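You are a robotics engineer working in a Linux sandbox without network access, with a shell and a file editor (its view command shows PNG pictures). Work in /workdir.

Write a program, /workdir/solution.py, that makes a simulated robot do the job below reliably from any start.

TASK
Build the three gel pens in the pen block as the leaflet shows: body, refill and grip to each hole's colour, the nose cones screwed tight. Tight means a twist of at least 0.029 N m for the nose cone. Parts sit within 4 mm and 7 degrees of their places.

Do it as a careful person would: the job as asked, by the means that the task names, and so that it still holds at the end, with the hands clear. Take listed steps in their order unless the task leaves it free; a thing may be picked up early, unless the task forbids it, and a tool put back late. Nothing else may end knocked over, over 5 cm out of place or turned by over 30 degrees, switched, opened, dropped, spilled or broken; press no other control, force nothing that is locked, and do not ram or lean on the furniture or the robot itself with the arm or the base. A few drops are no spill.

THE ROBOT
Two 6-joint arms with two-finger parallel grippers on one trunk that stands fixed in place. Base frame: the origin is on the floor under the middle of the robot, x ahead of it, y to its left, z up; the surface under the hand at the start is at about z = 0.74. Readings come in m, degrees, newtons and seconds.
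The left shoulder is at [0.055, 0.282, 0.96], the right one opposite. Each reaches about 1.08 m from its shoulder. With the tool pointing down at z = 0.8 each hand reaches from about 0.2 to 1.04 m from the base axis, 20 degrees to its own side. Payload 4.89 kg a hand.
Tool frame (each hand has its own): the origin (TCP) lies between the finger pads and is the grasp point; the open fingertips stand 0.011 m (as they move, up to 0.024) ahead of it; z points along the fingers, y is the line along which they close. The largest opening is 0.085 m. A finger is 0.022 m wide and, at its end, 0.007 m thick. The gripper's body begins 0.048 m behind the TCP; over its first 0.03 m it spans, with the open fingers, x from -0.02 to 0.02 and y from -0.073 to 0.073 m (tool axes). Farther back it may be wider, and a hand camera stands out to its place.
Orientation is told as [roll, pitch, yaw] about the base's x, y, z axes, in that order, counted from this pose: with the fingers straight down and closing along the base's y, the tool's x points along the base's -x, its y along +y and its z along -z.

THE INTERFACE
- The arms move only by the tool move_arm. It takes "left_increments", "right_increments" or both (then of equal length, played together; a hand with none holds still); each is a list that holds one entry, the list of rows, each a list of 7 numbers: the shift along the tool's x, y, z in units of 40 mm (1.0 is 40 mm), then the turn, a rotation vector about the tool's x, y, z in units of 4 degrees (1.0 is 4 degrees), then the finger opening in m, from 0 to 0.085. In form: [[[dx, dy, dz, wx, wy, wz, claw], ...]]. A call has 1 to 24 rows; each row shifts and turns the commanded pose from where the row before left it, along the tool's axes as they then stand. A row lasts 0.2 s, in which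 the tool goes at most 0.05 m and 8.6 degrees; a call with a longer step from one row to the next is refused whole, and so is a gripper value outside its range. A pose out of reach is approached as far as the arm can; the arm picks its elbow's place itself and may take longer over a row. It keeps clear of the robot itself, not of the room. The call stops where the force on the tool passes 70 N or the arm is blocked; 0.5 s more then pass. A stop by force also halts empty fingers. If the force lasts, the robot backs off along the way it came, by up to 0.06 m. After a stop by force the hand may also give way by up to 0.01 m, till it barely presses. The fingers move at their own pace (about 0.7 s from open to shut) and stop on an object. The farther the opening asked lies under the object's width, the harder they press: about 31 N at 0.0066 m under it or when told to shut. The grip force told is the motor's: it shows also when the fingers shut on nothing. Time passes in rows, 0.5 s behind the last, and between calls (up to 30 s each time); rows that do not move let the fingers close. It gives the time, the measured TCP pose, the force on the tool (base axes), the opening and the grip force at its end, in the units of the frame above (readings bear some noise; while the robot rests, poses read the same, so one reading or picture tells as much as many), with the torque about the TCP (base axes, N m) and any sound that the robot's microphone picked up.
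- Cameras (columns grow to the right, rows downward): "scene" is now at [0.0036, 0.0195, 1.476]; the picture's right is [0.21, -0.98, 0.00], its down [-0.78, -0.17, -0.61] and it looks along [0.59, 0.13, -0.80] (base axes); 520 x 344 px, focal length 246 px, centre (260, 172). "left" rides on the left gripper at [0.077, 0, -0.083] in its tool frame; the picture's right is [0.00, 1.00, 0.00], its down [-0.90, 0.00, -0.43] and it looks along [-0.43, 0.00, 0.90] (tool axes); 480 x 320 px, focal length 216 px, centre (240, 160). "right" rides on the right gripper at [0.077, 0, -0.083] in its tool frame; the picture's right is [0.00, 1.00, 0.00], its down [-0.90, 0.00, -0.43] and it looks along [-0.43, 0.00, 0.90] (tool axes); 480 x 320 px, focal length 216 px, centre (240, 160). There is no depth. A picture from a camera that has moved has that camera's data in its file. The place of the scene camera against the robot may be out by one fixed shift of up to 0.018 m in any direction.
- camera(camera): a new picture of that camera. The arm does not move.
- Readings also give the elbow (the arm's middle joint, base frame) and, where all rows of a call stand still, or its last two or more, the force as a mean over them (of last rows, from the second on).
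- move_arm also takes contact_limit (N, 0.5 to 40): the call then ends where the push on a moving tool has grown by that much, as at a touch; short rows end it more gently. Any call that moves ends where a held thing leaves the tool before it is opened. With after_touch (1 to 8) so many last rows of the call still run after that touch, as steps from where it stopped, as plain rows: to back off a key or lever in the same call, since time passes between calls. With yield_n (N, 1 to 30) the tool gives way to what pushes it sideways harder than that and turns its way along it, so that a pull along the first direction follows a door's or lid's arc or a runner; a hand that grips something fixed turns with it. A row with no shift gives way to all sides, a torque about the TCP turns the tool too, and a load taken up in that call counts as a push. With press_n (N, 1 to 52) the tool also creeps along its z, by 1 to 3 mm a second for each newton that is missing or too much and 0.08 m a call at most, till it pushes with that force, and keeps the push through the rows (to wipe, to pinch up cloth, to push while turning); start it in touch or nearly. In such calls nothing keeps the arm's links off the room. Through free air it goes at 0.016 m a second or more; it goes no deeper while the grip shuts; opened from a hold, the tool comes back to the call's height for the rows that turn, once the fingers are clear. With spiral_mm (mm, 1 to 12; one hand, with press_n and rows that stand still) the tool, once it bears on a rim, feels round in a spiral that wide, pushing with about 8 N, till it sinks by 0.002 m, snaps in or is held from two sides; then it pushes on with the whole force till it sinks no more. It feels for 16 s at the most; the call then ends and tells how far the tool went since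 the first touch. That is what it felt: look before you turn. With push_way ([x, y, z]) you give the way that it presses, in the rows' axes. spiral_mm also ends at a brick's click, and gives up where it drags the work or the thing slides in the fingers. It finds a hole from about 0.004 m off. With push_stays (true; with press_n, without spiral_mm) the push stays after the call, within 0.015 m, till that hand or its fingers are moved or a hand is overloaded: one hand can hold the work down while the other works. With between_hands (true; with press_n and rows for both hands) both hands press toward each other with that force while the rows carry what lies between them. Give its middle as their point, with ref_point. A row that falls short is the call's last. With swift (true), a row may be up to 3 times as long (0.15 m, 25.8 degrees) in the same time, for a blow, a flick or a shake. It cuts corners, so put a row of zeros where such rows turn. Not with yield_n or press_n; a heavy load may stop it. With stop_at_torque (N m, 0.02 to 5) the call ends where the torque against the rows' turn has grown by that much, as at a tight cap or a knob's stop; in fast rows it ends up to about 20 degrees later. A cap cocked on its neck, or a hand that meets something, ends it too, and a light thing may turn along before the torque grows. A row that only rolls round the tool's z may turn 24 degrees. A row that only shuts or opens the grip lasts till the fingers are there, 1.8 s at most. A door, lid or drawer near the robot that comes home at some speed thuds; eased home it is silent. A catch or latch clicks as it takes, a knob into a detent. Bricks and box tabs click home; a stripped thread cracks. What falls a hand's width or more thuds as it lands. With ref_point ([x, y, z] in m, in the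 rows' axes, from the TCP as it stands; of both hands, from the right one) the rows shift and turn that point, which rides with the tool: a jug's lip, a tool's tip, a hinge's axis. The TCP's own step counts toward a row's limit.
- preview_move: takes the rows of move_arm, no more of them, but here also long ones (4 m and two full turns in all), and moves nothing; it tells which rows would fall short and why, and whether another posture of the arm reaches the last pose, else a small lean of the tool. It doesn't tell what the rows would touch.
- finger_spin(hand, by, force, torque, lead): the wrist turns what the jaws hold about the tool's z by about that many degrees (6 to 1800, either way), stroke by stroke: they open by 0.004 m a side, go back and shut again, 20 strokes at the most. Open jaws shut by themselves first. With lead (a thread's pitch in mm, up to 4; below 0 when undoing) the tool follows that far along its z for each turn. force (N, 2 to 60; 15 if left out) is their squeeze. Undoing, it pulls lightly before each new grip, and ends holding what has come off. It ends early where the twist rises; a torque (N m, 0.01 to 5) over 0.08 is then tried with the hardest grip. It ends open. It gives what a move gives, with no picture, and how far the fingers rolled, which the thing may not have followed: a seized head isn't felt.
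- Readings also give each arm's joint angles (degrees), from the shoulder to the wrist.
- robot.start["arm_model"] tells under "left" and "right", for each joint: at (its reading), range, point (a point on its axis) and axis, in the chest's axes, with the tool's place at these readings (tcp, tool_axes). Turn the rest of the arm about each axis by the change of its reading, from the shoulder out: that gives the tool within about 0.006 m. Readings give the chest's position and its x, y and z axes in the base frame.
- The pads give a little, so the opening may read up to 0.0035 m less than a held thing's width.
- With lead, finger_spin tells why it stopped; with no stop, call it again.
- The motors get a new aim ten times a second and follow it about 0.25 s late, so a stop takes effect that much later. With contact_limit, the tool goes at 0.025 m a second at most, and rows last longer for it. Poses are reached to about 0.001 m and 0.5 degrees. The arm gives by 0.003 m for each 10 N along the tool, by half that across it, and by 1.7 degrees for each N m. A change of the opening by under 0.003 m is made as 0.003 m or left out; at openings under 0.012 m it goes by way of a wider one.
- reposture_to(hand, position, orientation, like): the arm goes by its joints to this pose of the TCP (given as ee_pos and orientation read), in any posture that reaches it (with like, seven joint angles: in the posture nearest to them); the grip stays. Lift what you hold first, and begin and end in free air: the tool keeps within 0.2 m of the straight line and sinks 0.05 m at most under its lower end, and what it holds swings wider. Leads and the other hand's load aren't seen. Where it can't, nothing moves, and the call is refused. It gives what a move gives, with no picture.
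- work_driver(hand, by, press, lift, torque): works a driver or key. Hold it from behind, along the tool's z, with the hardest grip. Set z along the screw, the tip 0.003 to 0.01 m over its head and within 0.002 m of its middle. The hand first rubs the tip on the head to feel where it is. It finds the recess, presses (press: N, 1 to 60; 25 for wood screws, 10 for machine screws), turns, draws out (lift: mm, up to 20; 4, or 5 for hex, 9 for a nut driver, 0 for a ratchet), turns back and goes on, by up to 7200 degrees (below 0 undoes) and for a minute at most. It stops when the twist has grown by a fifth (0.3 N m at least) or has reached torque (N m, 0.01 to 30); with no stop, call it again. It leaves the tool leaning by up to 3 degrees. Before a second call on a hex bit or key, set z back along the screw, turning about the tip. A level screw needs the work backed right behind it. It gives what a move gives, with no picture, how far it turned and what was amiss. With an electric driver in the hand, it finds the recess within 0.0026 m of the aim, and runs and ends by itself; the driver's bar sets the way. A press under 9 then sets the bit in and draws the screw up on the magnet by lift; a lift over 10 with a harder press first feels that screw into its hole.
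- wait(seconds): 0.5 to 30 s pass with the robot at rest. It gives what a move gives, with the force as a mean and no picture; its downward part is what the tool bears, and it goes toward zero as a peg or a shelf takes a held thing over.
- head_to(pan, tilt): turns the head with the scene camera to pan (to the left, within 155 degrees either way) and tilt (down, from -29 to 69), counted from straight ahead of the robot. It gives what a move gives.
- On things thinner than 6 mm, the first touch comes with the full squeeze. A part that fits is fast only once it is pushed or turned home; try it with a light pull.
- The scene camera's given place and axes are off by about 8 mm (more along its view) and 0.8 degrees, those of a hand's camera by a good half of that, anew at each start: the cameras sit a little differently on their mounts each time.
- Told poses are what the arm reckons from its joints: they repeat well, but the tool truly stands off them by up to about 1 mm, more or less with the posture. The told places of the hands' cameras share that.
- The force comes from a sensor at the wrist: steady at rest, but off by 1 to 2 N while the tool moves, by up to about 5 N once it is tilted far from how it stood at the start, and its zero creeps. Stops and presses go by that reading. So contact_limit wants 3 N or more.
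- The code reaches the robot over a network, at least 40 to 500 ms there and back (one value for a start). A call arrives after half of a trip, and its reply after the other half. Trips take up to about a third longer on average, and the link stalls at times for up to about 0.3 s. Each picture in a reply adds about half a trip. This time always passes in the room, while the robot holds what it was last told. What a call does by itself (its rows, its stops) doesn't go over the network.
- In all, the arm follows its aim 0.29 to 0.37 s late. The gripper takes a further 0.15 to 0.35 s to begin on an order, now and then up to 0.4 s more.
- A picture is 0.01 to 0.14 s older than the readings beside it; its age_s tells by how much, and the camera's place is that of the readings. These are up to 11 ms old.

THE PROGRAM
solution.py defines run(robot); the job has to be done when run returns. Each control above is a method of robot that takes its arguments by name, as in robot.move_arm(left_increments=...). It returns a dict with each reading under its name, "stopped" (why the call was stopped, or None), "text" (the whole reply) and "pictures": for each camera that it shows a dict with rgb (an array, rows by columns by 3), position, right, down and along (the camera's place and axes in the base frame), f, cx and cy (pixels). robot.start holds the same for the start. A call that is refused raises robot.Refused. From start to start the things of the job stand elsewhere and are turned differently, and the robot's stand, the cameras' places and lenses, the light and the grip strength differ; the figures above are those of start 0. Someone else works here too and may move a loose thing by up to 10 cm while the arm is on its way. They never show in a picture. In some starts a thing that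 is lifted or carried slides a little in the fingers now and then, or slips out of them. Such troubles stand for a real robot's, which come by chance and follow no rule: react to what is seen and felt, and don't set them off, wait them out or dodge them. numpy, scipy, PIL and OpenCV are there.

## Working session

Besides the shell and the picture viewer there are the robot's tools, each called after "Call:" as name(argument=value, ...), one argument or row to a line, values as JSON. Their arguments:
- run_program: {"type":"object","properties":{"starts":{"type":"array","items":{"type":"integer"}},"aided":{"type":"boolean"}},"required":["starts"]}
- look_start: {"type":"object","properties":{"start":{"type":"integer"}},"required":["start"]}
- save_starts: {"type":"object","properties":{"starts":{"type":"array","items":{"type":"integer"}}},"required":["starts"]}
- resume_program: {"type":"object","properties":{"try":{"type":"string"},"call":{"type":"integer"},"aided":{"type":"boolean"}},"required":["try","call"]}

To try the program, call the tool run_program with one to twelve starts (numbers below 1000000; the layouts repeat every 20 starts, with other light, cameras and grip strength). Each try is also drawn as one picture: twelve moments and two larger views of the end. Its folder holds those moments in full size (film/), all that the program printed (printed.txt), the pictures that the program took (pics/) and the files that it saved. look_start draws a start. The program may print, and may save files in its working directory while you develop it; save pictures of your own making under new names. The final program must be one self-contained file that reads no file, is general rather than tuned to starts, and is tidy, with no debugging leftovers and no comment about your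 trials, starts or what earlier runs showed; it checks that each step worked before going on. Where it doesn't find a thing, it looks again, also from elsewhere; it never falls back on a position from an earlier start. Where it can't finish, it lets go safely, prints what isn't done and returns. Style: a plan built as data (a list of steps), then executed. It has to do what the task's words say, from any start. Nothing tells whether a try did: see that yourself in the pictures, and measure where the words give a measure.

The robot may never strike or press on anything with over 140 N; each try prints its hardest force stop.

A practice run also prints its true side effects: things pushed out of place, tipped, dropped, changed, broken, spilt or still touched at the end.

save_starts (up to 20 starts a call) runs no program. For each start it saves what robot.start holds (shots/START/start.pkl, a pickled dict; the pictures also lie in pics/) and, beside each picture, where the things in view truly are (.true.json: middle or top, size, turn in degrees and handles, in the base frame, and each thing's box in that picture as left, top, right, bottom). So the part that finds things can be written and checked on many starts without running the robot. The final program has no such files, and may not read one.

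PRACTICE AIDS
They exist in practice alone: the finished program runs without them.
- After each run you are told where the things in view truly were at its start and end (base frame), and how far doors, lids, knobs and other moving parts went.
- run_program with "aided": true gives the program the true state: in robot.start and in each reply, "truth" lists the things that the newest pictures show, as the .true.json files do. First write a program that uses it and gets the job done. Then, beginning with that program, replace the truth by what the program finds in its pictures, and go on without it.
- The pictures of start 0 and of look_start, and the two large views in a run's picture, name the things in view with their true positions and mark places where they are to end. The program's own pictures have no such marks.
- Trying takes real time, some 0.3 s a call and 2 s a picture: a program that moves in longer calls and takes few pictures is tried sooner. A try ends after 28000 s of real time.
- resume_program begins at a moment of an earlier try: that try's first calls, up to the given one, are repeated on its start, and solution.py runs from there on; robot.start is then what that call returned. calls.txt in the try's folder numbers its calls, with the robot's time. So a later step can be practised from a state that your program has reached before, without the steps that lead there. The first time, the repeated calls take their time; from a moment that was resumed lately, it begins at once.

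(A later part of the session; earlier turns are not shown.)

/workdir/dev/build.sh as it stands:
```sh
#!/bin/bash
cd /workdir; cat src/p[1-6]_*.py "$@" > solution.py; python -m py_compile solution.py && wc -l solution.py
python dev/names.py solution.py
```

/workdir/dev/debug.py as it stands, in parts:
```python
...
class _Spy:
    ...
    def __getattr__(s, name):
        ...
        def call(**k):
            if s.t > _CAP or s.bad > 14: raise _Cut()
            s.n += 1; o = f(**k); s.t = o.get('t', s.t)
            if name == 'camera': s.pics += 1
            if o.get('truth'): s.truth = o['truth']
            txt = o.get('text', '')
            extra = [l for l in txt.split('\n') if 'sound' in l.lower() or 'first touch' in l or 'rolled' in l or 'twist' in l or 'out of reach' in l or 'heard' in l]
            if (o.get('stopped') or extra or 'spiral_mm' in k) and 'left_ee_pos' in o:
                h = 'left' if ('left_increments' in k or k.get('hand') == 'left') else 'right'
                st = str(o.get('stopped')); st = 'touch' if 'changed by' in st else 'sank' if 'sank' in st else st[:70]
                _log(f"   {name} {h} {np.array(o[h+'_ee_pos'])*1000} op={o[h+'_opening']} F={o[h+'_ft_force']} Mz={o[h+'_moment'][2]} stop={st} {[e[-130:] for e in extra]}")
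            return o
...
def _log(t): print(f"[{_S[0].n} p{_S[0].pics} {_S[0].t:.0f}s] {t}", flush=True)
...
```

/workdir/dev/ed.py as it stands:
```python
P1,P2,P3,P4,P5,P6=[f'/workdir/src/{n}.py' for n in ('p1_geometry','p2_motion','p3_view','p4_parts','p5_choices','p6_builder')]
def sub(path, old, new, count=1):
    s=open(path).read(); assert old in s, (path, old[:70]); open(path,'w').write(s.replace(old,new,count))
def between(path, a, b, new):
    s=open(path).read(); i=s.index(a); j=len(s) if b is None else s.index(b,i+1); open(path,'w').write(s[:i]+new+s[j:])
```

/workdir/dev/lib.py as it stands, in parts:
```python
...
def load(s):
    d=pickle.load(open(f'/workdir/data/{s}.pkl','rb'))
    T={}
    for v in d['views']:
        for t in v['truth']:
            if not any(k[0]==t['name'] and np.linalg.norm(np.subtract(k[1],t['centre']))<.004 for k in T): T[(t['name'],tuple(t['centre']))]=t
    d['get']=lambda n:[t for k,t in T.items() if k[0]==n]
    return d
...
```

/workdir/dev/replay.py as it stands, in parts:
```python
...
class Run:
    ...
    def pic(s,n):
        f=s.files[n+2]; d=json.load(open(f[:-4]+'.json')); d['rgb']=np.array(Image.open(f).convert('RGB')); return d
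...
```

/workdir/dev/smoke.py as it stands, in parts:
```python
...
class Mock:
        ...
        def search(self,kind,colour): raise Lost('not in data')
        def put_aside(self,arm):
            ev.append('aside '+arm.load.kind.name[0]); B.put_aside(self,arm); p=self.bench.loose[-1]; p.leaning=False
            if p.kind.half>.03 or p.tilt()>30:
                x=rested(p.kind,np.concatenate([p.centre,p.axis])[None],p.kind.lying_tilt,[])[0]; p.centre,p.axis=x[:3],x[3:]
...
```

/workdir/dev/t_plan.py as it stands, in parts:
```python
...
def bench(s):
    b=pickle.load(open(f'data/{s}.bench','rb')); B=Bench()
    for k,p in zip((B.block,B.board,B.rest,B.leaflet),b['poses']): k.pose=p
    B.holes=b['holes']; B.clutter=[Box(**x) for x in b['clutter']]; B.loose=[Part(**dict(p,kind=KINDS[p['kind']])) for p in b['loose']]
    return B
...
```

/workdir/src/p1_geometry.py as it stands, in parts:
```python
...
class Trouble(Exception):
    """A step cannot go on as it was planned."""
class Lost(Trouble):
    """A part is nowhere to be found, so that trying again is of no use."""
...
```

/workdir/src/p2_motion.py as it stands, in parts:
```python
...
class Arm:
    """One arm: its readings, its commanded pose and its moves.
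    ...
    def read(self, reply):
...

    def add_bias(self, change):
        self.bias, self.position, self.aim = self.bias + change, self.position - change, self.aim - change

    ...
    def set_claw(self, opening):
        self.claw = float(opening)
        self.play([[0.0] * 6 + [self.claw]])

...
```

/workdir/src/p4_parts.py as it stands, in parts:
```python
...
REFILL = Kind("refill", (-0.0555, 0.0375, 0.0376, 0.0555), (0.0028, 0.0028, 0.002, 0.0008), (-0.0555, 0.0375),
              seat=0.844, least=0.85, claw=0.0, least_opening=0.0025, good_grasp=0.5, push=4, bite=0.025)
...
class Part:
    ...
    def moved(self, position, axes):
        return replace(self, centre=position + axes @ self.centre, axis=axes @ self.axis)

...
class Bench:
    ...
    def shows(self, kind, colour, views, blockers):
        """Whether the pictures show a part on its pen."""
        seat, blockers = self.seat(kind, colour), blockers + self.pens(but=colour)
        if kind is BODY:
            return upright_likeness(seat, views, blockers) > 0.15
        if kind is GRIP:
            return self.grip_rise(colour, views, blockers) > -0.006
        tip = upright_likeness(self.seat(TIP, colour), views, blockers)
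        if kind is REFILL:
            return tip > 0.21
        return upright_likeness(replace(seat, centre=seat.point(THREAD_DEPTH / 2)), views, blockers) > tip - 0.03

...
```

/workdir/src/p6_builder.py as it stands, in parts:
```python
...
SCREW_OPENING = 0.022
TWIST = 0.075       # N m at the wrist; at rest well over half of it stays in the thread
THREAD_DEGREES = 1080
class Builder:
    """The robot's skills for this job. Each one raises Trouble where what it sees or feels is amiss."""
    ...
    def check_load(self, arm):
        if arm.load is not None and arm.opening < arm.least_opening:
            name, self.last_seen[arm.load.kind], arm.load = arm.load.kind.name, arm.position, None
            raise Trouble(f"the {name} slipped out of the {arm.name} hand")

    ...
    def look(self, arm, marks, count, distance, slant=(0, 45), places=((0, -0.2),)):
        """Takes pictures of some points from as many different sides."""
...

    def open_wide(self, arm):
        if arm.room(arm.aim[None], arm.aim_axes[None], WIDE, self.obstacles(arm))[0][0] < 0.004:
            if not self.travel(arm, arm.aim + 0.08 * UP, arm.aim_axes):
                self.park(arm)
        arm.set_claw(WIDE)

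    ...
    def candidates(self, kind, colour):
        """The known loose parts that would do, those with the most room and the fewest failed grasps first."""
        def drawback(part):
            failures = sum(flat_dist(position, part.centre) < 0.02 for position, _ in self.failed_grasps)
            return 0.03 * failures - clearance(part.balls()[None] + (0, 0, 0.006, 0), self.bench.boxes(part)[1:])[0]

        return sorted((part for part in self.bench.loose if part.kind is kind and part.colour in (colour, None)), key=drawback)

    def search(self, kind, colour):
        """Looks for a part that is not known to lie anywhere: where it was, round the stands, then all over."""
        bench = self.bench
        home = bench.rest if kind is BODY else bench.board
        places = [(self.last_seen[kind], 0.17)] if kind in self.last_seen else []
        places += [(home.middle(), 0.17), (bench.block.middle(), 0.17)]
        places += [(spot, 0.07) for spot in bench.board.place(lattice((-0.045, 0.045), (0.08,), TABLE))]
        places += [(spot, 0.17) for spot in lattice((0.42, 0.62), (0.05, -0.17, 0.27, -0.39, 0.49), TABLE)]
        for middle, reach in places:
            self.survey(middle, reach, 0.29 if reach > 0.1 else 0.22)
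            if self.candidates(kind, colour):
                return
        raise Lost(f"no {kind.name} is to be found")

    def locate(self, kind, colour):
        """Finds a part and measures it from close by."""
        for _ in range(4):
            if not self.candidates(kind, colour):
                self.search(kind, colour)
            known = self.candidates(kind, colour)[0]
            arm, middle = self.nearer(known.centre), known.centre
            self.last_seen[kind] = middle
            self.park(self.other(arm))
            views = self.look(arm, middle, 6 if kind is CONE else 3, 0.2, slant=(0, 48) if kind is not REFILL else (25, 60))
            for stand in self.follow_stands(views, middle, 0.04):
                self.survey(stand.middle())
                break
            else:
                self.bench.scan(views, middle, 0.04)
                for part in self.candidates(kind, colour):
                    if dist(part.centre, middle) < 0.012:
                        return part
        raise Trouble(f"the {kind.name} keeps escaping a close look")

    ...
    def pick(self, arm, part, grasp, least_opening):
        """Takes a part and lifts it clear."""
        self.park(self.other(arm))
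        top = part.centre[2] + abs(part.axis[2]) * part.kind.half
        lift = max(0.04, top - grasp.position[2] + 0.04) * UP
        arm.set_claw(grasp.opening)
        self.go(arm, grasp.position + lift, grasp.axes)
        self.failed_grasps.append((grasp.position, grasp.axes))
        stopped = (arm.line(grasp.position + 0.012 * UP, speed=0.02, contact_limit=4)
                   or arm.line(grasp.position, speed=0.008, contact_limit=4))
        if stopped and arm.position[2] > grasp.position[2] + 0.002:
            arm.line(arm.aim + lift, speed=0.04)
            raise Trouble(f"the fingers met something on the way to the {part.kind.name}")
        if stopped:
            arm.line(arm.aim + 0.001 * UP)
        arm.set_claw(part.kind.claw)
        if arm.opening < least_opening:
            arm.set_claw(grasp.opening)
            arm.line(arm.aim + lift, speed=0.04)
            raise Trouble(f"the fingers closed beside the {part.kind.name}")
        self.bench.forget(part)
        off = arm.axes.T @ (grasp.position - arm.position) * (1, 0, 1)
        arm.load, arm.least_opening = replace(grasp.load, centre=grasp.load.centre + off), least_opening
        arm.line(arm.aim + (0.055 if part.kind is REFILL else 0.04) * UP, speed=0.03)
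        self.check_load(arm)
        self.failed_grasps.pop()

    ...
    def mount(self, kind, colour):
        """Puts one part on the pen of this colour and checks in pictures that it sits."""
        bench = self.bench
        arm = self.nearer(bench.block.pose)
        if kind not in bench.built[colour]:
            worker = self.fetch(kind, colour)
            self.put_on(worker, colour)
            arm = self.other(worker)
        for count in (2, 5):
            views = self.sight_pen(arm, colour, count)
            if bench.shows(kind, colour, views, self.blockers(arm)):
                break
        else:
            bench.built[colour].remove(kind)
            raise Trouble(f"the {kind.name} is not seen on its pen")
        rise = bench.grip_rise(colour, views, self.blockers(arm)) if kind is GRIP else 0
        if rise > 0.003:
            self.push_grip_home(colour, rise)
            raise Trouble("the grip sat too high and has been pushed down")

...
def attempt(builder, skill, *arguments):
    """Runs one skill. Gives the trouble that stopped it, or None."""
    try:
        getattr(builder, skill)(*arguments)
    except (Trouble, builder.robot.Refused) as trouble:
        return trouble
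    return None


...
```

```bash
cd /workdir; python - <<'EOF'
exec(open('/workdir/dev/ed.py').read())
sub(P2,'''    def add_bias(self, change):''','''    def is_empty(self):
        """Whether the fingers have closed too far for their load; a soft one may give, but still pushes back."""
        return self.opening < self.least_opening and (self.claw == 0 or self.squeeze < 3)

    def add_bias(self, change):''')
sub(P6,'''        if arm.load is not None and arm.opening < arm.least_opening:''','''        if arm.load is not None and arm.is_empty():''')
sub(P6,'''        arm.set_claw(part.kind.claw)
        if arm.opening < least_opening:
''','''        arm.set_claw(part.kind.claw)
        arm.least_opening = least_opening
        if arm.is_empty():
''')
sub(P6,'''        arm.load, arm.least_opening = replace(grasp.load, centre=grasp.load.centre + off), least_opening
''','''        arm.load = replace(grasp.load, centre=grasp.load.centre + off)
''')
sub(P6,'''    def open_wide(self, arm):
''','''    def open_wide(self, arm):
        if arm.load is not None:
            self.put_aside(arm)
''')
sub(P4,"views, blockers) > tip - 0.03","views, blockers) > tip - 0.07")
sub(P6,'''        """Looks for a part that is not known to lie anywhere: where it was, round the stands, then all over."""''',
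 '''        """Looks for a part where it was, round the stands, then all over. Tells whether it turned up."""''')
sub(P6,'''            if self.candidates(kind, colour):
                return
        raise Lost(f"no {kind.name} is to be found")
''','''            if self.candidates(kind, colour):
                return True
        return False
''')
sub(P6,'''            if not self.candidates(kind, colour):
                self.search(kind, colour)
''','''            if not self.candidates(kind, colour) and not self.search(kind, colour):
                raise Lost(f"no {kind.name} is to be found")
''')
sub(P6,'''            bench.built[colour].remove(kind)
            raise Trouble(f"the {kind.name} is not seen on its pen")
''','''            bench.built[colour].remove(kind)
            if kind is not REFILL or self.search(kind, colour):
                raise Trouble(f"the {kind.name} is not seen on its pen")
            print(f"The {colour} refill's tip is too faint to see; it lies nowhere else, so it is taken to be in its body.")
            bench.built[colour].append(kind)
''')
sub(P6,'''    except (Trouble, builder.robot.Refused) as trouble:''','''    except (Trouble, builder.robot.Refused, ValueError, IndexError) as trouble:''')
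sub(P6,'''    """Runs one skill. Gives the trouble that stopped it, or None."""''','''    """Runs one skill. Gives the trouble that stopped it, be it only a fit that came out empty, or None."""''')
sub(P6,"TWIST = 0.075       # N m at the wrist; at rest well over half of it stays in the thread","TWIST = 0.075       # N m at the wrist, well over the 0.029 that counts as tight")
EOF
cat > dev/drop.py <<'EOF'


# ======== development only: lets parts fall, to practise the recovery
_CAP = 7000
_D = dict(rng=None, picks={}, plan={}, count=None)
_pick0, _follow0 = Builder.pick, Arm.follow
def _pick(b, arm, part, *a):
    if _D['rng'] is None:
        rng = _D['rng'] = np.random.default_rng(int(abs(sum(b.robot.start['left_ee_pos'])) * 1e4) + __SEED__)
        _D['plan'] = {k: (int(rng.integers(3)), int(rng.choice([0, 1, 1, 1])), float(rng.uniform(0.15, 1.0))) for k in __KINDS__}
    k = part.kind; n = _D['picks'].get(k, 0); _D['picks'][k] = n + 1
    _D['count'] = _D['plan'][k][1:] if k in _D['plan'] and _D['plan'][k][0] == n else None
    return _pick0(b, arm, part, *a)
def _follow(arm, positions, axes, *a, **k):
    if arm.load is not None and _D['count'] is not None:
        left, share = _D['count']
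        if left > 0: _D['count'] = (left - 1, share)
        else:
            _D['count'] = None
            if len(positions) == 1: _follow0(arm, [arm.aim + (0.6 + 0.4 * share) * (positions[0] - arm.aim)], axes, *a, **k)
            else: n = max(1, int(round(share * len(positions)))); _follow0(arm, positions[:n], axes[:n], *a, **k)
            claw = arm.claw; _log(f"DROP {arm.load.kind.name} from {arm.load.moved(arm.position, arm.axes).centre * 1000}")
            arm.set_claw(2 * max(arm.load.kind.radii) + 0.012); arm.set_claw(claw)
            return 'the held thing left the tool'
    return _follow0(arm, positions, axes, *a, **k)
Builder.pick, Arm.follow = _pick, _follow
EOF
sed -i "s/s.bad > 14/s.bad > 24/" dev/debug.py
sed 's/__SEED__/0/; s/__KINDS__/KINDS/' dev/drop.py > /tmp/drop_a.py; dev/build.sh dev/debug.py /tmp/drop_a.py; cat dev/smokeall.sh; dev/smokeall.sh 20 21 2>&1 | tail -8
```

```text
2097 solution.py
unused: []
#!/bin/bash
cd /workdir; export OMP_NUM_THREADS=1 OPENBLAS_NUM_THREADS=1
printf '%s\n' "$@" | xargs -P2 -n1 python -W ignore dev/smoke.py 2>&1 | sed -E 's/(aside n ){5,}/aside n ×many /' | cut -c1-330
21 t 2014 calls 593 pics 139 cpu 103 aside n aside n aside n | All three pens are built.
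20 t 2057 calls 594 pics 133 cpu 110 aside n aside n | All three pens are built.
```

Call:
run_program(
  starts=[40,41,42,43,44,45,46,47],
  aided=true,
)

```text
start 40: the program ran to its end; ended at 2728 s after 989 calls; force stops 0; side effects: none; picture: runs/029_start40/film.png
truly, at the start (base frame, m): pen block middle [0.488, 0.163, 0.761], turned -112.0 degrees; gel pen body middle [0.537, 0.38, 0.766], turned -162.0 degrees; gel refill middle [0.608, -0.149, 0.808], turned 94.0 degrees; pen grip middle [0.603, -0.022, 0.754], turned 124.0 degrees; gel pen body middle [0.579, 0.394, 0.766], turned -162.0 degrees; gel refill middle [0.601, -0.059, 0.808], turned 94.0 degrees; pen grip middle [0.574, -0.059, 0.764], turned 90.0 degrees; gel pen body middle [0.494, 0.367, 0.766], turned -162.0 degrees; gel refill middle [0.605, -0.104, 0.808], turned 94.0 degrees; pen grip middle [0.56, -0.199, 0.746], turned -11.0 degrees; nose cone middle [0.526, -0.037, 0.755], turned 128.0 degrees; nose cone middle [0.53, -0.11, 0.755], turned -178.0 degrees; nose cone middle [0.573, -0.123, 0.755], turned -53.0 degrees; folded purple t-shirt middle [0.73, -0.329, 0.771], turned -89.0 degrees; folded purple t-shirt middle [0.74, -0.325, 0.75], turned -91.0 degrees; gel pen leaflet middle [0.779, 0.237, 0.873], turned -101.0 degrees
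truly, at the end (base frame, m): pen block middle [0.488, 0.163, 0.761], turned -113.0 degrees; gel pen body middle [0.509, 0.213, 0.818], turned 105.0 degrees; gel refill middle [0.531, -0.144, 0.753], turned -126.0 degrees; gel pen body middle [0.359, 0.299, 0.746], turned 10.0 degrees; gel refill middle [0.6, -0.059, 0.808], turned 94.0 degrees; pen grip middle [0.573, -0.059, 0.764], turned 89.0 degrees; gel pen body middle [0.467, 0.112, 0.818], turned 85.0 degrees; pen grip middle [0.466, 0.113, 0.864], turned -128.0 degrees; nose cone middle [0.525, -0.036, 0.755], turned 128.0 degrees; nose cone middle [0.352, -0.09, 0.745], turned -143.0 degrees; nose cone middle [0.467, 0.112, 0.889], turned 61.0 degrees; pen rest middle [0.536, 0.38, 0.752], turned -72.0 degrees
14 troubles; Not done: put in the teal body; put in the pink refill; put in the teal refill; put on the pink grip; put on the teal gr ; last: screw purple

start 41: the program ran to its end; ended at 2121 s after 710 calls; force stops 0; side effects: none; picture: runs/029_start41/film.png
truly, at the start (base frame, m): pen block middle [0.545, 0.144, 0.761], turned -125.0 degrees; gel pen body middle [0.541, 0.402, 0.766], turned -153.0 degrees; gel refill middle [0.596, -0.125, 0.808], turned 94.0 degrees; pen grip middle [0.629, -0.085, 0.754], turned 114.0 degrees; gel pen body middle [0.582, 0.423, 0.766], turned -153.0 degrees; gel refill middle [0.591, -0.036, 0.808], turned 94.0 degrees; pen grip middle [0.529, -0.138, 0.764], turned 141.0 degrees; gel pen body middle [0.501, 0.382, 0.766], turned -153.0 degrees; gel refill middle [0.593, -0.081, 0.808], turned 94.0 degrees; pen grip middle [0.564, -0.088, 0.764], turned 124.0 degrees; nose cone middle [0.562, -0.131, 0.755], turned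 -15.0 degrees; nose cone middle [0.537, -0.024, 0.755], turned -25.0 degrees; nose cone middle [0.497, -0.017, 0.755], turned -105.0 degrees; gel pen leaflet middle [0.771, 0.131, 0.873], turned -93.0 degrees; folded purple t-shirt middle [0.73, -0.329, 0.771], turned -89.0 degrees; folded purple t-shirt middle [0.74, -0.325, 0.75], turned -91.0 degrees
truly, at the end (base frame, m): pen block middle [0.545, 0.143, 0.761], turned -125.0 degrees; gel pen body middle [0.53, 0.371, 0.756], turned 9.0 degrees; gel refill middle [0.596, -0.125, 0.808], turned 94.0 degrees; pen grip middle [0.629, -0.085, 0.754], turned 114.0 degrees; gel pen body middle [0.546, 0.143, 0.818], turned -1.0 degrees; pen grip middle [0.546, 0.143, 0.864], turned 159.0 degrees; gel pen body middle [0.514, 0.097, 0.818], turned -31.0 degrees; pen grip middle [0.514, 0.097, 0.864], turned 110.0 degrees; nose cone middle [0.546, 0.143, 0.889], turned -174.0 degrees; nose cone middle [0.514, 0.097, 0.889], turned -160.0 degrees; nose cone middle [0.518, -0.04, 0.755], turned -104.0 degrees; pen rest middle [0.541, 0.403, 0.752], turned -63.0 degrees; folded purple t-shirt middle [0.73, -0.329, 0.771], turned -89.0 degrees
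9 troubles; Not done: put in the pink body; put in the pink refill; put on the pink grip; put a nose cone on the pink pen; screw the ; last: screw purple

start 42: the program ran to its end; ended at 2096 s after 674 calls; force stops 0; side effects: none; picture: runs/029_start42/film.png
truly, at the start (base frame, m): pen block middle [0.529, 0.193, 0.761], turned 117.0 degrees; gel pen body middle [0.534, 0.408, 0.766], turned -176.0 degrees; gel refill middle [0.599, -0.074, 0.808], turned 92.0 degrees; pen grip middle [0.629, -0.095, 0.754], turned 164.0 degrees; gel pen body middle [0.579, 0.411, 0.766], turned -176.0 degrees; gel refill middle [0.596, 0.015, 0.808], turned 92.0 degrees; pen grip middle [0.573, 0.03, 0.764], turned -97.0 degrees; gel pen body middle [0.489, 0.406, 0.766], turned -176.0 degrees; gel refill middle [0.597, -0.03, 0.808], turned 92.0 degrees; pen grip middle [0.564, -0.001, 0.764], turned -78.0 degrees; nose cone middle [0.524, -0.119, 0.745], turned -29.0 degrees; nose cone middle [0.513, -0.008, 0.755], turned 31.0 degrees; nose cone middle [0.465, -0.023, 0.745], turned 97.0 degrees; folded purple t-shirt middle [0.73, -0.28, 0.771], turned -89.0 degrees; folded purple t-shirt middle [0.74, -0.276, 0.75], turned -91.0 degrees; pen rest middle [0.534, 0.409, 0.752], turned -86.0 degrees
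truly, at the end (base frame, m): pen block middle [0.529, 0.193, 0.761], turned 117.0 degrees; gel pen body middle [0.565, 0.367, 0.756], turned 12.0 degrees; gel refill middle [0.598, -0.074, 0.808], turned 92.0 degrees; pen grip middle [0.629, -0.095, 0.754], turned 164.0 degrees; gel pen body middle [0.53, 0.193, 0.818], turned -134.0 degrees; pen grip middle [0.53, 0.193, 0.864], turned -98.0 degrees; gel pen body middle [0.505, 0.242, 0.818], turned -165.0 degrees; pen grip middle [0.505, 0.242, 0.864], turned 54.0 degrees; nose cone middle [0.549, -0.121, 0.745], turned -76.0 degrees; nose cone middle [0.505, 0.242, 0.889], turned 35.0 degrees; nose cone middle [0.53, 0.193, 0.889], turned 102.0 degrees; pen rest middle [0.534, 0.409, 0.752], turned -86.0 degrees
10 troubles; Not done: put in the pink body; put in the pink refill; put on the pink grip; put a nose cone on the pink pen; screw the ; last: screw purple

start 43: the program ran to its end; ended at 3034 s after 947 calls; force stops 0; side effects: none; picture: runs/029_start43/film.png
truly, at the start (base frame, m): pen block middle [0.587, 0.152, 0.761], turned -175.0 degrees; gel pen body middle [0.564, 0.37, 0.766], turned -167.0 degrees; gel refill middle [0.662, -0.09, 0.808], turned 101.0 degrees; pen grip middle [0.554, -0.1, 0.762], turned 71.0 degrees; gel pen body middle [0.608, 0.381, 0.766], turned -167.0 degrees; gel refill middle [0.644, -0.002, 0.808], turned 101.0 degrees; pen grip middle [0.537, -0.043, 0.764], turned -67.0 degrees; gel pen body middle [0.52, 0.36, 0.766], turned -167.0 degrees; gel refill middle [0.653, -0.046, 0.808], turned 101.0 degrees; pen grip middle [0.682, -0.041, 0.754], turned 129.0 degrees; nose cone middle [0.587, 0.068, 0.745], turned -155.0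 degrees; nose cone middle [0.609, -0.071, 0.755], turned -38.0 degrees; nose cone middle [0.514, -0.016, 0.745], turned 101.0 degrees; pen parts board middle [0.604, -0.056, 0.76], turned -79.0 degrees; pen rest middle [0.564, 0.37, 0.752], turned -77.0 degrees; folded purple t-shirt middle [0.78, -0.33, 0.771], turned -89.0 degrees
truly, at the end (base frame, m): pen block middle [0.587, 0.152, 0.761], turned -175.0 degrees; gel pen body middle [0.642, 0.157, 0.818], turned -32.0 degrees; pen grip middle [0.642, 0.157, 0.864], turned -118.0 degrees; gel pen body middle [0.588, 0.152, 0.818], turned 4.0 degrees; pen grip middle [0.588, 0.152, 0.864], turned -69.0 degrees; gel pen body middle [0.533, 0.147, 0.818], turned 56.0 degrees; pen grip middle [0.533, 0.147, 0.864], turned 95.0 degrees; nose cone middle [0.533, 0.147, 0.889], turned 128.0 degrees; nose cone middle [0.642, 0.157, 0.889], turned 174.0 degrees; nose cone middle [0.588, 0.152, 0.889], turned 122.0 degrees; pen rest middle [0.564, 0.371, 0.752], turned -77.0 degrees
4 troubles; All three pens are built. ; last: screw purple

start 44: the program ran to its end; ended at 2838 s after 917 calls; force stops 0; side effects: none; picture: runs/029_start44/film.png
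truly, at the start (base frame, m): pen block middle [0.584, 0.187, 0.761], turned -178.0 degrees; gel pen body middle [0.535, 0.378, 0.766], turned -160.0 degrees; gel refill middle [0.671, -0.125, 0.808], turned 97.0 degrees; pen grip middle [0.625, -0.054, 0.764], turned -155.0 degrees; gel pen body middle [0.577, 0.393, 0.766], turned -160.0 degrees; gel refill middle [0.659, -0.036, 0.808], turned 97.0 degrees; pen grip middle [0.613, -0.002, 0.754], turned -140.0 degrees; gel pen body middle [0.492, 0.362, 0.766], turned -160.0 degrees; gel refill middle [0.665, -0.08, 0.808], turned 97.0 degrees; pen grip middle [0.521, -0.056, 0.754], turned 69.0 degrees; nose cone middle [0.582, -0.085, 0.755], turned -7.0 degrees; nose cone middle [0.718, -0.164, 0.745], turned -11.0 degrees; nose cone middle [0.562, 0.007, 0.745], turned -100.0 degrees; pen rest middle [0.534, 0.378, 0.752], turned -70.0 degrees; folded purple t-shirt middle [0.78, -0.33, 0.771], turned -89.0 degrees; folded purple t-shirt middle [0.79, -0.326, 0.75], turned -91.0 degrees
truly, at the end (base frame, m): pen block middle [0.585, 0.186, 0.761], turned -179.0 degrees; gel pen body middle [0.641, 0.187, 0.818], turned -118.0 degrees; pen grip middle [0.641, 0.187, 0.864], turned -151.0 degrees; gel pen body middle [0.585, 0.186, 0.818], turned 1.0 degrees; pen grip middle [0.584, 0.186, 0.864], turned -30.0 degrees; gel pen body middle [0.53, 0.185, 0.818], turned -53.0 degrees; pen grip middle [0.53, 0.184, 0.864], turned -15.0 degrees; nose cone middle [0.585, 0.186, 0.889], turned 143.0 degrees; nose cone middle [0.53, 0.185, 0.889], turned -61.0 degrees; nose cone middle [0.641, 0.187, 0.889], turned 26.0 degrees; pen rest middle [0.534, 0.378, 0.752], turned -70.0 degrees
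4 troubles; All three pens are built. ; last: screw purple

start 45: the program ran to its end; ended at 2686 s after 848 calls; force stops 0; side effects: none; picture: runs/029_start45/film.png
truly, at the start (base frame, m): pen block middle [0.535, 0.168, 0.761], turned 132.0 degrees; gel pen body middle [0.603, 0.4, 0.766], turned 162.0 degrees; gel refill middle [0.646, -0.142, 0.808], turned 84.0 degrees; pen grip middle [0.621, -0.11, 0.764], turned -129.0 degrees; gel pen body middle [0.646, 0.386, 0.766], turned 162.0 degrees; gel refill middle [0.656, -0.052, 0.808], turned 84.0 degrees; pen grip middle [0.532, -0.03, 0.754], turned -59.0 degrees; gel pen body middle [0.56, 0.414, 0.766], turned 162.0 degrees; gel refill middle [0.651, -0.097, 0.808], turned 84.0 degrees; pen grip middle [0.601, -0.018, 0.764], turned -51.0 degrees; nose cone middle [0.599, -0.077, 0.755], turned -33.0 degrees; nose cone middle [0.639, -0.208, 0.745], turned -130.0 degrees; nose cone middle [0.598, -0.177, 0.749], turned 165.0 degrees; folded purple t-shirt middle [0.78, -0.33, 0.771], turned -89.0 degrees; folded purple t-shirt middle [0.79, -0.326, 0.75], turned -91.0 degrees; pen rest middle [0.603, 0.4, 0.752], turned -108.0 degrees
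truly, at the end (base frame, m): pen block middle [0.535, 0.168, 0.761], turned 132.0 degrees; gel pen body middle [0.572, 0.127, 0.818], turned 4.0 degrees; pen grip middle [0.572, 0.127, 0.864], turned -177.0 degrees; gel pen body middle [0.535, 0.168, 0.818], turned -113.0 degrees; pen grip middle [0.536, 0.169, 0.864], turned -43.0 degrees; gel pen body middle [0.618, 0.38, 0.756], turned 12.0 degrees; gel refill middle [0.651, -0.096, 0.808], turned 84.0 degrees; pen grip middle [0.601, -0.017, 0.764], turned -51.0 degrees; nose cone middle [0.595, -0.078, 0.755], turned -22.0 degrees; nose cone middle [0.535, 0.168, 0.889], turned 64.0 degrees; nose cone middle [0.572, 0.127, 0.889], turned 5.0 degrees; pen rest middle [0.603, 0.401, 0.752], turned -108.0 degrees
9 troubles; Not done: put in the purple body; put in the purple refill; put on the purple grip; put a nose cone on the purple pen; s ; last: screw teal

start 46: the program ran to its end; ended at 2486 s after 869 calls; force stops 0; side effects: none; picture: runs/029_start46/film.png
truly, at the start (base frame, m): pen block middle [0.59, 0.144, 0.761], turned 76.0 degrees; gel pen body middle [0.54, 0.358, 0.766], turned 156.0 degrees; gel refill middle [0.602, -0.104, 0.808], turned 93.0 degrees; pen grip middle [0.517, 0.009, 0.764], turned -122.0 degrees; gel pen body middle [0.581, 0.34, 0.766], turned 156.0 degrees; gel refill middle [0.598, -0.014, 0.808], turned 93.0 degrees; pen grip middle [0.626, -0.07, 0.754], turned -35.0 degrees; gel pen body middle [0.499, 0.376, 0.766], turned 156.0 degrees; gel refill middle [0.6, -0.059, 0.808], turned 93.0 degrees; pen grip middle [0.498, -0.166, 0.746], turned -174.0 degrees; nose cone middle [0.624, -0.03, 0.75], turned 93.0 degrees; nose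 cone middle [0.457, -0.056, 0.745], turned -20.0 degrees; nose cone middle [0.561, -0.144, 0.75], turned 155.0 degrees; pen rest middle [0.54, 0.359, 0.752], turned -114.0 degrees; gel pen leaflet middle [0.785, 0.059, 0.873], turned -96.0 degrees; purple t-shirt middle [0.723, 0.589, 0.773], its own corners (two of the hem, then the upper outer ends) [[0.708, 0.545, 0.741], [0.704, 0.6, 0.741], [0.704, 0.688, 0.741], [0.775, 0.544, 0.741]], the middle of its top edge [0.725, 0.619, 0.797], 19% lying open
truly, at the end (base frame, m): pen block middle [0.59, 0.144, 0.761], turned 76.0 degrees; gel pen body middle [0.577, 0.09, 0.818], turned 28.0 degrees; pen grip middle [0.576, 0.09, 0.864], turned -85.0 degrees; gel pen body middle [0.591, 0.143, 0.818], turned -15.0 degrees; gel refill middle [0.557, 0.06, 0.743], turned 77.0 degrees; pen grip middle [0.626, -0.07, 0.754], turned -35.0 degrees; gel pen body middle [0.603, 0.198, 0.818], turned -127.0 degrees; pen grip middle [0.603, 0.198, 0.864], turned 48.0 degrees; nose cone middle [0.624, -0.03, 0.75], turned 93.0 degrees; nose cone middle [0.603, 0.198, 0.889], turned -67.0 degrees; nose cone middle [0.577, 0.09, 0.889], turned 42.0 degrees; pen rest middle [0.54, 0.359, 0.752], turned -114.0 degrees
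9 troubles; Not done: put in the teal refill; put on the teal grip; put a nose cone on the teal pen; screw the teal pen's nose cone  ; last: screw purple

start 47: the program ran to its end; ended at 2555 s after 794 calls; force stops 0; side effects: none; picture: runs/029_start47/film.png
truly, at the start (base frame, m): pen block middle [0.647, 0.173, 0.761], turned 48.0 degrees; gel pen body middle [0.589, 0.384, 0.766], turned 171.0 degrees; gel refill middle [0.707, -0.093, 0.808], turned 85.0 degrees; pen grip middle [0.609, 0.061, 0.746], turned 173.0 degrees; gel pen body middle [0.633, 0.377, 0.766], turned 171.0 degrees; gel refill middle [0.715, -0.003, 0.808], turned 85.0 degrees; pen grip middle [0.623, -0.133, 0.746], turned -3.0 degrees; gel pen body middle [0.545, 0.392, 0.766], turned 171.0 degrees; gel refill middle [0.711, -0.048, 0.808], turned 85.0 degrees; pen grip middle [0.609, -0.072, 0.764], turned 0.0 degrees; nose cone middle [0.69, 0.016, 0.755], turned -169.0 degrees; nose cone middle [0.58, -0.046, 0.745], turned -136.0 degrees; nose cone middle [0.66, 0.04, 0.75], turned 175.0 degrees; pen rest middle [0.589, 0.385, 0.752], turned -99.0 degrees; pen parts board middle [0.661, -0.044, 0.76], turned -95.0 degrees; folded purple t-shirt middle [0.83, -0.28, 0.771], turned -89.0 degrees
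truly, at the end (base frame, m): pen block middle [0.647, 0.173, 0.761], turned 48.0 degrees; gel pen body middle [0.61, 0.133, 0.818], turned -5.0 degrees; gel refill middle [0.61, 0.133, 0.843], turned 71.0 degrees; pen grip middle [0.611, 0.133, 0.864], turned 68.0 degrees; gel pen body middle [0.648, 0.173, 0.818], turned -121.0 degrees; gel refill middle [0.742, 0.133, 0.743], turned -17.0 degrees; pen grip middle [0.623, -0.133, 0.746], turned -3.0 degrees; gel pen body middle [0.685, 0.214, 0.818], turned -111.0 degrees; gel refill middle [0.685, 0.214, 0.843], turned 93.0 degrees; pen grip middle [0.685, 0.214, 0.864], turned 153.0 degrees; nose cone middle [0.691, 0.016, 0.755], turned -169.0 degrees; nose cone middle [0.58, -0.046, 0.745], turned -136.0 degrees; nose cone middle [0.467, 0.055, 0.745], turned -115.0 degrees; pen rest middle [0.589, 0.385, 0.752], turned -99.0 degrees
19 troubles; Not done: put in the teal refill; put on the teal grip; put a nose cone on the pink pen; screw the pink pen's nose cone  ; last: mount nose cone purple
```

```bash
cd /workdir; for s in 40 41 42 45 46 47; do echo "== $s"; awk '/DROP/{p=1} /== mount/&&!f{} p&&(/DROP|!!!|located|pick |team|search|Trace|Error/){print} /shows/{p=0}' runs/029_start$s/log.txt | sed -E 's/^\[([0-9]+) p[0-9]+ [0-9]+s\]/\1/; s/ +/ /g' | awk '!seen[substr($0,5,60)]++' | grep -v "slipped" | cut -c1-150 | head -${N:-16}; done
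```

```text
== 40
126 DROP body from [424.6 222. 979.9]
130 search body teal
154 located teal body [440.2 296.2 745.7] tilt 90 hd 22 sc 0.96 err [-1.8 -0.8 -4.3] truth tilt 86
154 team None
154 pick left at [440.2 296.2 768.2] merit 2.98 open 20 lean -90 down 0 roll 0 load [ 0. 0. 22.5]
175 located teal body [365.3 299. 745.7] tilt 90 hd -79 sc 1.25 err [-0.7 1. -0.3] truth tilt 90
175 pick left at [365.3 299. 768.2] merit 2.98 open 20 lean -90 down 0 roll 0 load [ 0. 0. 22.5]
196 located teal body [358.1 299.1 745.7] tilt 90 hd -80 sc 1.25 err [-0.9 0.1 -0.3] truth tilt 90
196 pick left at [358.1 299.1 768.2] merit 2.98 open 20 lean 90 down 0 roll 0 load [ 0. 0. 22.5]
217 located teal body [359.4 299.3 745.7] tilt 90 hd -80 sc 1.27 err [-0.6 0.3 -0.3] truth tilt 90
217 pick left at [359.4 299.3 768.2] merit 2.98 open 20 lean -90 down 0 roll 0 load [ 0. 0. 22.5]
228 !!! mount body teal: the body does not come to lie well
239 located teal body [358.6 299.6 745.7] tilt 90 hd -80 sc 1.29 err [-0.4 0.6 -0.3] truth tilt 90
239 pick left at [358.6 299.6 768.2] merit 2.98 open 20 lean -90 down 0 roll 0 load [ 0. 0. 22.5]
260 located teal body [358.9 299.4 745.7] tilt 90 hd -80 sc 1.24 err [-1.1 0.4 -0.3] truth tilt 90
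260 pick left at [358.9 299.4 768.2] merit 2.98 open 20 lean -90 down 0 roll 0 load [ 0. 0. 22.5]
== 41
84 DROP body from [542.9 375.6 820.5]
87 search body pink
109 located pink body [530.6 372.1 755.7] tilt 90 hd -80 sc 1.06 err [ 0.6 1.1 -0.3] truth tilt 90
109 team None
109 !!! mount body pink: the body cannot be reached
117 located pink body [531.2 371.1 755.7] tilt 90 hd -80 sc 1.03 err [ 1.2 0.1 -0.3] truth tilt 90
125 located pink body [531.4 370.9 755.7] tilt 90 hd -80 sc 1.02 err [ 1.4 -0.1 -0.3] truth tilt 90
133 located pink body [531.2 371.1 755.7] tilt 90 hd -80 sc 1.02 err [ 1.2 0.1 -0.3] truth tilt 90
150 located teal body [582.1 422.7 765.9] tilt 90 hd -63 sc 1.14 err [ 0.1 -0.3 -0.1] truth tilt 90
150 pick left at [579.2 428.5 781.1] merit 2.90 open 20 lean -60 down 30 roll 0 load [-13.2 0. 9.9]
321 DROP grip from [ 530. -138.5 811. ]
324 search grip teal
347 located teal grip [ 528.9 -139.2 764. ] tilt 0 hd 0 sc 1.42 err [ 0.9 -1.2 0. ] truth tilt 0
347 pick right at [ 528.9 -139.2 781.5] merit 3.18 open 22 lean 0 down 0 roll 0 load [-0. 0. 17.5]
570 DROP nose cone from [491.7 -13.5 789.2]
589 located nose cone [498.8 -17.5 755.2] tilt 103 hd 168 sc 0.60 err [ 0.8 -0.5 0.2] truth tilt 103
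== 42
86 DROP body from [541.4 360. 821.5]
89 search body pink
110 located pink body [564.1 367.4 755.7] tilt 90 hd -77 sc 0.97 err [-0.9 0.4 -0.3] truth tilt 90
110 team None
110 !!! mount body pink: the body cannot be reached
117 located pink body [564.3 366.7 755.7] tilt 90 hd -77 sc 1.01 err [-0.7 -0.3 -0.3] truth tilt 90
125 located pink body [564.3 366.4 755.7] tilt 90 hd -77 sc 1.00 err [-0.7 -0.6 -0.3] truth tilt 90
133 located pink body [564.2 366.8 755.7] tilt 90 hd -77 sc 1.01 err [-0.8 -0.2 -0.3] truth tilt 90
141 located pink body [564.3 366.1 755.7] tilt 90 hd -77 sc 1.01 err [-0.7 -0.9 -0.3] truth tilt 90
149 located teal body [578.6 411.5 765.9] tilt 90 hd -86 sc 1.07 err [-0.4 0.5 -0.1] truth tilt 90
149 pick left at [577.8 423.4 783.6] merit 2.68 open 20 lean 75 down 15 roll 0 load [16. 0. 14.]
373 DROP grip from [563.1 -0.4 801. ]
376 search grip purple
400 located purple grip [563.3 -0.1 764. ] tilt 0 hd 0 sc 1.19 err [-0.7 -0.1 0. ] truth tilt 0
400 pick right at [553.4 2.6 784.4] merit 2.93 open 22 lean 30 down 30 roll 0 load [-1.3 0. 22.8]
489 DROP nose cone from [359.8 59. 775.7]
== 45
164 DROP body from [564.4 387.8 842.7]
167 search body purple
185 located purple body [617.7 380.7 755.7] tilt 90 hd -78 sc 1.08 err [-0.3 0.7 -0.3] truth tilt 90
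185 team None
185 !!! mount body purple: the body cannot be reached
196 located purple body [618.1 381.4 755.7] tilt 90 hd -78 sc 1.15 err [ 0.1 1.4 -0.3] truth tilt 90
207 located purple body [618.1 381. 755.7] tilt 90 hd -78 sc 1.16 err [ 0.1 1. -0.3] truth tilt 90
207 pick left at [616.5 388.9 778.2] merit 0.84 open 20 lean -90 down 0 roll 0 load [-8. -0. 22.5]
212 !!! mount body purple: the fingers met something on the way to the body
223 located purple body [618.3 380.9 755.7] tilt 90 hd -78 sc 1.16 err [ 0.3 0.9 -0.3] truth tilt 90
223 pick left at [616.7 388.7 778.2] merit 0.08 open 20 lean -90 down 0 roll 0 load [-8. 0. 22.5]
239 located purple body [618.2 381. 755.7] tilt 90 hd -78 sc 1.15 err [ 0.2 1. -0.3] truth tilt 90
248 located pink refill [ 646. -141.5 808.5] tilt 0 hd 172 sc 1.20 err [0. 0.5 0.5] truth tilt 0
248 pick right at [ 645.9 -141.5 844.9] merit 3.18 open 15 lean 0 down 0 roll 0 load [-0. 0. 36.4]
404 DROP grip from [ 619.3 -109.6 811.2]
407 search grip pink
== 46
82 DROP body from [609.9 134.1 863.8]
87 search body pink
107 located pink body [663.3 125.2 745.7] tilt 90 hd -93 sc 1.25 err [-0.7 1.2 -0.3] truth tilt 90
107 team ('left', 1.02)
107 pick left at [663. 119.4 767.4] merit 1.02 open 16 lean 75 down 15 roll 0 load [-0. 0. 22.4]
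285 DROP refill from [608.9 22.5 888.1]
290 search refill teal
311 located teal refill [545.6 39. 742.8] tilt 90 hd 163 sc 1.23 err [-4.4 1. -0.2] truth tilt 90
311 team None
311 !!! mount refill teal: the refill cannot be reached
326 located teal refill [561.8 34.1 742.8] tilt 90 hd -17 sc 1.29 err [11.8 -3.9 -0.2] truth tilt 90
355 !!! mount refill teal: the refill keeps escaping a close look
364 located teal refill [564.1 33.1 742.8] tilt 90 hd -16 sc 1.28 err [14.1 -4.9 -0.2] truth tilt 90
386 located teal refill [564.5 32.9 742.8] tilt 90 hd -17 sc 1.25 err [14.5 -5.1 -0.2] truth tilt 90
396 located purple refill [599.4 -59.3 808.6] tilt 0 hd -167 sc 1.20 err [-0.6 -0.3 0.6] truth tilt 0
396 pick right at [599.4 -59.3 833. ] merit 3.18 open 15 lean 0 down 0 roll -0 load [-0. 0. 24.4]
== 47
165 DROP body from [616.4 295.3 868.4]
170 search body purple
192 located purple body [578. 267.9 751.1] tilt 96 hd -126 sc 1.09 L err [ 0. -0.1 0.1] truth tilt 96
192 pick left at [583.5 275.5 771.8] merit 2.63 open 20 lean 75 down 21 roll 0 load [16. 0. 16.1]
298 DROP refill from [701. 93.7 920.7]
303 search refill teal
327 located teal refill [733.7 136.6 742.8] tilt 90 hd 71 sc 1.39 err [ 0.7 1.6 -0.2] truth tilt 90
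327 team None
327 pick left at [733.7 136.6 766.7] merit 2.49 open 15 lean -90 down 0 roll 0 load [ 0. 0. 23.9]
335 !!! mount refill teal: the fingers closed beside the refill
347 located teal refill [730.2 137.7 742.8] tilt 90 hd 71 sc 1.39 err [ 0.2 0.7 -0.2] truth tilt 90
347 pick left at [727.6 130.1 766.7] merit 2.09 open 15 lean -90 down 0 roll 0 load [-8. 0. 23.9]
369 located teal refill [725.8 137.7 742.8] tilt 90 hd 71 sc 1.37 err [-0.2 -0.3 -0.2] truth tilt 90
369 pick left at [725.8 137.7 766.7] merit 2.49 open 15 lean -90 down 0 roll 0 load [ 0. 0. 23.9]
391 located teal refill [730.9 138.2 742.8] tilt 90 hd 71 sc 1.40 err [ 0.9 1.2 -0.2] truth tilt 90
391 pick left at [733.5 145.7 766.7] merit 2.09 open 15 lean -90 down 0 roll 0 load [ 8. 0. 23.9]
```

```bash
cd /workdir; f(){ sed -E 's/^\[([0-9]+) p[0-9]+ [0-9]+s\]/\1/; s/ +/ /g' | cut -c1-165; }; echo 40; awk '/DROP refill/{p=1} p&&(/DROP|!!!|located|pick |team|search|Trace|Error/){print} /shows/{p=0}' runs/029_start40/log.txt | f | head -8; echo 47; awk '/== mount \[.nose/{p=1} p&&(/DROP|!!!|located|pick |team|search|Trace|Error|Putting/){print}' runs/029_start47/log.txt | f | head -22; grep '!!!' runs/029_start47/log.txt | f | tail -13 | cut -c1-110;  echo 43 44 45; for s in 43 44 45 41 42; do awk '/DROP refill/{p=1} p&&(/DROP|!!!|located|pick |team|Trace|Error/){print} /shows/{p=0}' runs/029_start$s/log.txt | grep -v slipped | f | head -6; done
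```

```text
40
625 DROP refill from [ 573.4 -166.2 876. ]
627 !!! mount refill pink: the refill slipped out of the right hand
628 search refill pink
649 located pink refill [ 528.3 -145.5 752.8] tilt 90 hd 145 sc 1.04 err [-0.7 1.5 -0.2] truth tilt 90
649 team None
649 pick right at [ 534.8 -150.2 775.2] merit 1.79 open 15 lean 90 down 0 roll 0 load [ 8. 0. 22.4]
655 !!! mount refill pink: the fingers met something on the way to the refill
663 located pink refill [ 526.5 -146.4 752.8] tilt 90 hd 144 sc 1.06 err [-2.5 0.6 -0.2] truth tilt 90
47
577 located nose cone [659.5 42.8 745.2] tilt 103 hd -172 sc 0.39 err [-0.5 2.8 -4.8] truth tilt 136
577 team None
577 pick right at [658.5 50.7 767.4] merit 1.86 open 33 lean -180 down 0 roll 0 load [-8. -0.1 22.2]
605 located nose cone [467.5 55.1 745.2] tilt 103 hd 143 sc 0.61 err [0.5 0.1 0.2] truth tilt 103
605 team ('right', 1.47)
605 pick right at [465.7 56.5 768.5] merit 1.47 open 22 lean -60 down 43 roll 0 load [-14.2 0. 18.6]
606 !!! mount nose cone pink: there is no clear way for the right arm
621 located nose cone [467.1 55. 745.2] tilt 103 hd 144 sc 0.60 err [0.1 0. 0.2] truth tilt 103
621 team ('right', 1.47)
621 pick right at [465.2 56.3 768.5] merit 1.47 open 22 lean -60 down 43 roll 0 load [-14.2 0. 18.6]
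622 !!! mount nose cone pink: there is no clear way for the right arm
638 located nose cone [467.4 54.9 745.2] tilt 103 hd 149 sc 0.63 err [ 0.4 -0.1 0.2] truth tilt 103
638 team ('right', 1.47)
638 pick right at [465.4 56.1 768.5] merit 1.47 open 22 lean -60 down 43 roll -0 load [-14.2 0. 18.6]
639 !!! mount nose cone pink: there is no clear way for the right arm
655 located nose cone [467.5 55.1 745.2] tilt 103 hd 147 sc 0.61 err [0.5 0.1 0.2] truth tilt 103
655 team ('right', 1.47)
655 pick right at [465.5 56.4 768.5] merit 1.47 open 22 lean -60 down 43 roll 0 load [-14.2 0. 18.6]
656 !!! mount nose cone pink: there is no clear way for the right arm
672 located nose cone [467.5 55. 745.2] tilt 103 hd 146 sc 0.61 err [0.5 0. 0.2] truth tilt 103
672 team ('right', 1.47)
672 pick right at [465.6 56.3 768.5] merit 1.47 open 22 lean -60 down 43 roll 0 load [-14.2 0. 18.6]
419 !!! mount refill teal: the fingers closed beside the refill
606 !!! mount nose cone pink: there is no clear way for the right arm
622 !!! mount nose cone pink: there is no clear way for the right arm
639 !!! mount nose cone pink: there is no clear way for the right arm
656 !!! mount nose cone pink: there is no clear way for the right arm
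673 !!! mount nose cone pink: there is no clear way for the right arm
690 !!! mount nose cone pink: there is no clear way for the right arm
707 !!! mount nose cone purple: there is no clear way for the right arm
724 !!! mount nose cone purple: there is no clear way for the right arm
741 !!! mount nose cone purple: there is no clear way for the right arm
758 !!! mount nose cone purple: there is no clear way for the right arm
775 !!! mount nose cone purple: there is no clear way for the right arm
792 !!! mount nose cone purple: there is no clear way for the right arm
43 44 45
272 DROP refill from [645.2 -2.7 883.4]
297 located teal refill [644.9 -2. 808.5] tilt 1 hd -95 sc 1.11 err [-0.1 1. 0.5] truth tilt 0
297 pick right at [644.9 -2.5 832.9] merit 3.18 open 15 lean 0 down 1 roll 0 load [-0. 0. 24.4]
315 DROP refill from [664.6 -80.1 862.7]
338 located purple refill [662.6 -81.2 808.5] tilt 2 hd -156 sc 1.18 err [-0.4 -0.2 -0.5] truth tilt 3
338 pick right at [661.8 -81.6 832.9] merit 3.18 open 15 lean 0 down 2 roll -0 load [-0. 0. 24.4]
```

```bash
cd /workdir; export OMP_NUM_THREADS=1; cat > dev/showlook.py <<'EOF'
exec(open('/workdir/dev/replay.py').read())
tiles=[]
for a in sys.argv[1:]:
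    r,n,*ix=a.split(':'); R=Run(r); L=[L for L in R.looks if L['n']<=int(n)][-1]
    for i in ix or [0]:
        im=R.pic(L['views'][int(i)][0])['rgb'][20:220,90:390]; tiles.append(cv2.resize(im,None,fx=1.6,fy=1.6,interpolation=cv2.INTER_CUBIC))
while len(tiles)%3: tiles.append(tiles[0]*0)
Image.fromarray(np.vstack([np.hstack(tiles[i:i+3]) for i in range(0,len(tiles),3)])).save('/workdir/view/look.png')
EOF
python dev/showlook.py 029_start41:109:0:1 029_start45:185:0 029_start46:311:0:1 029_start47:327:0
```

```text
(no output)
```

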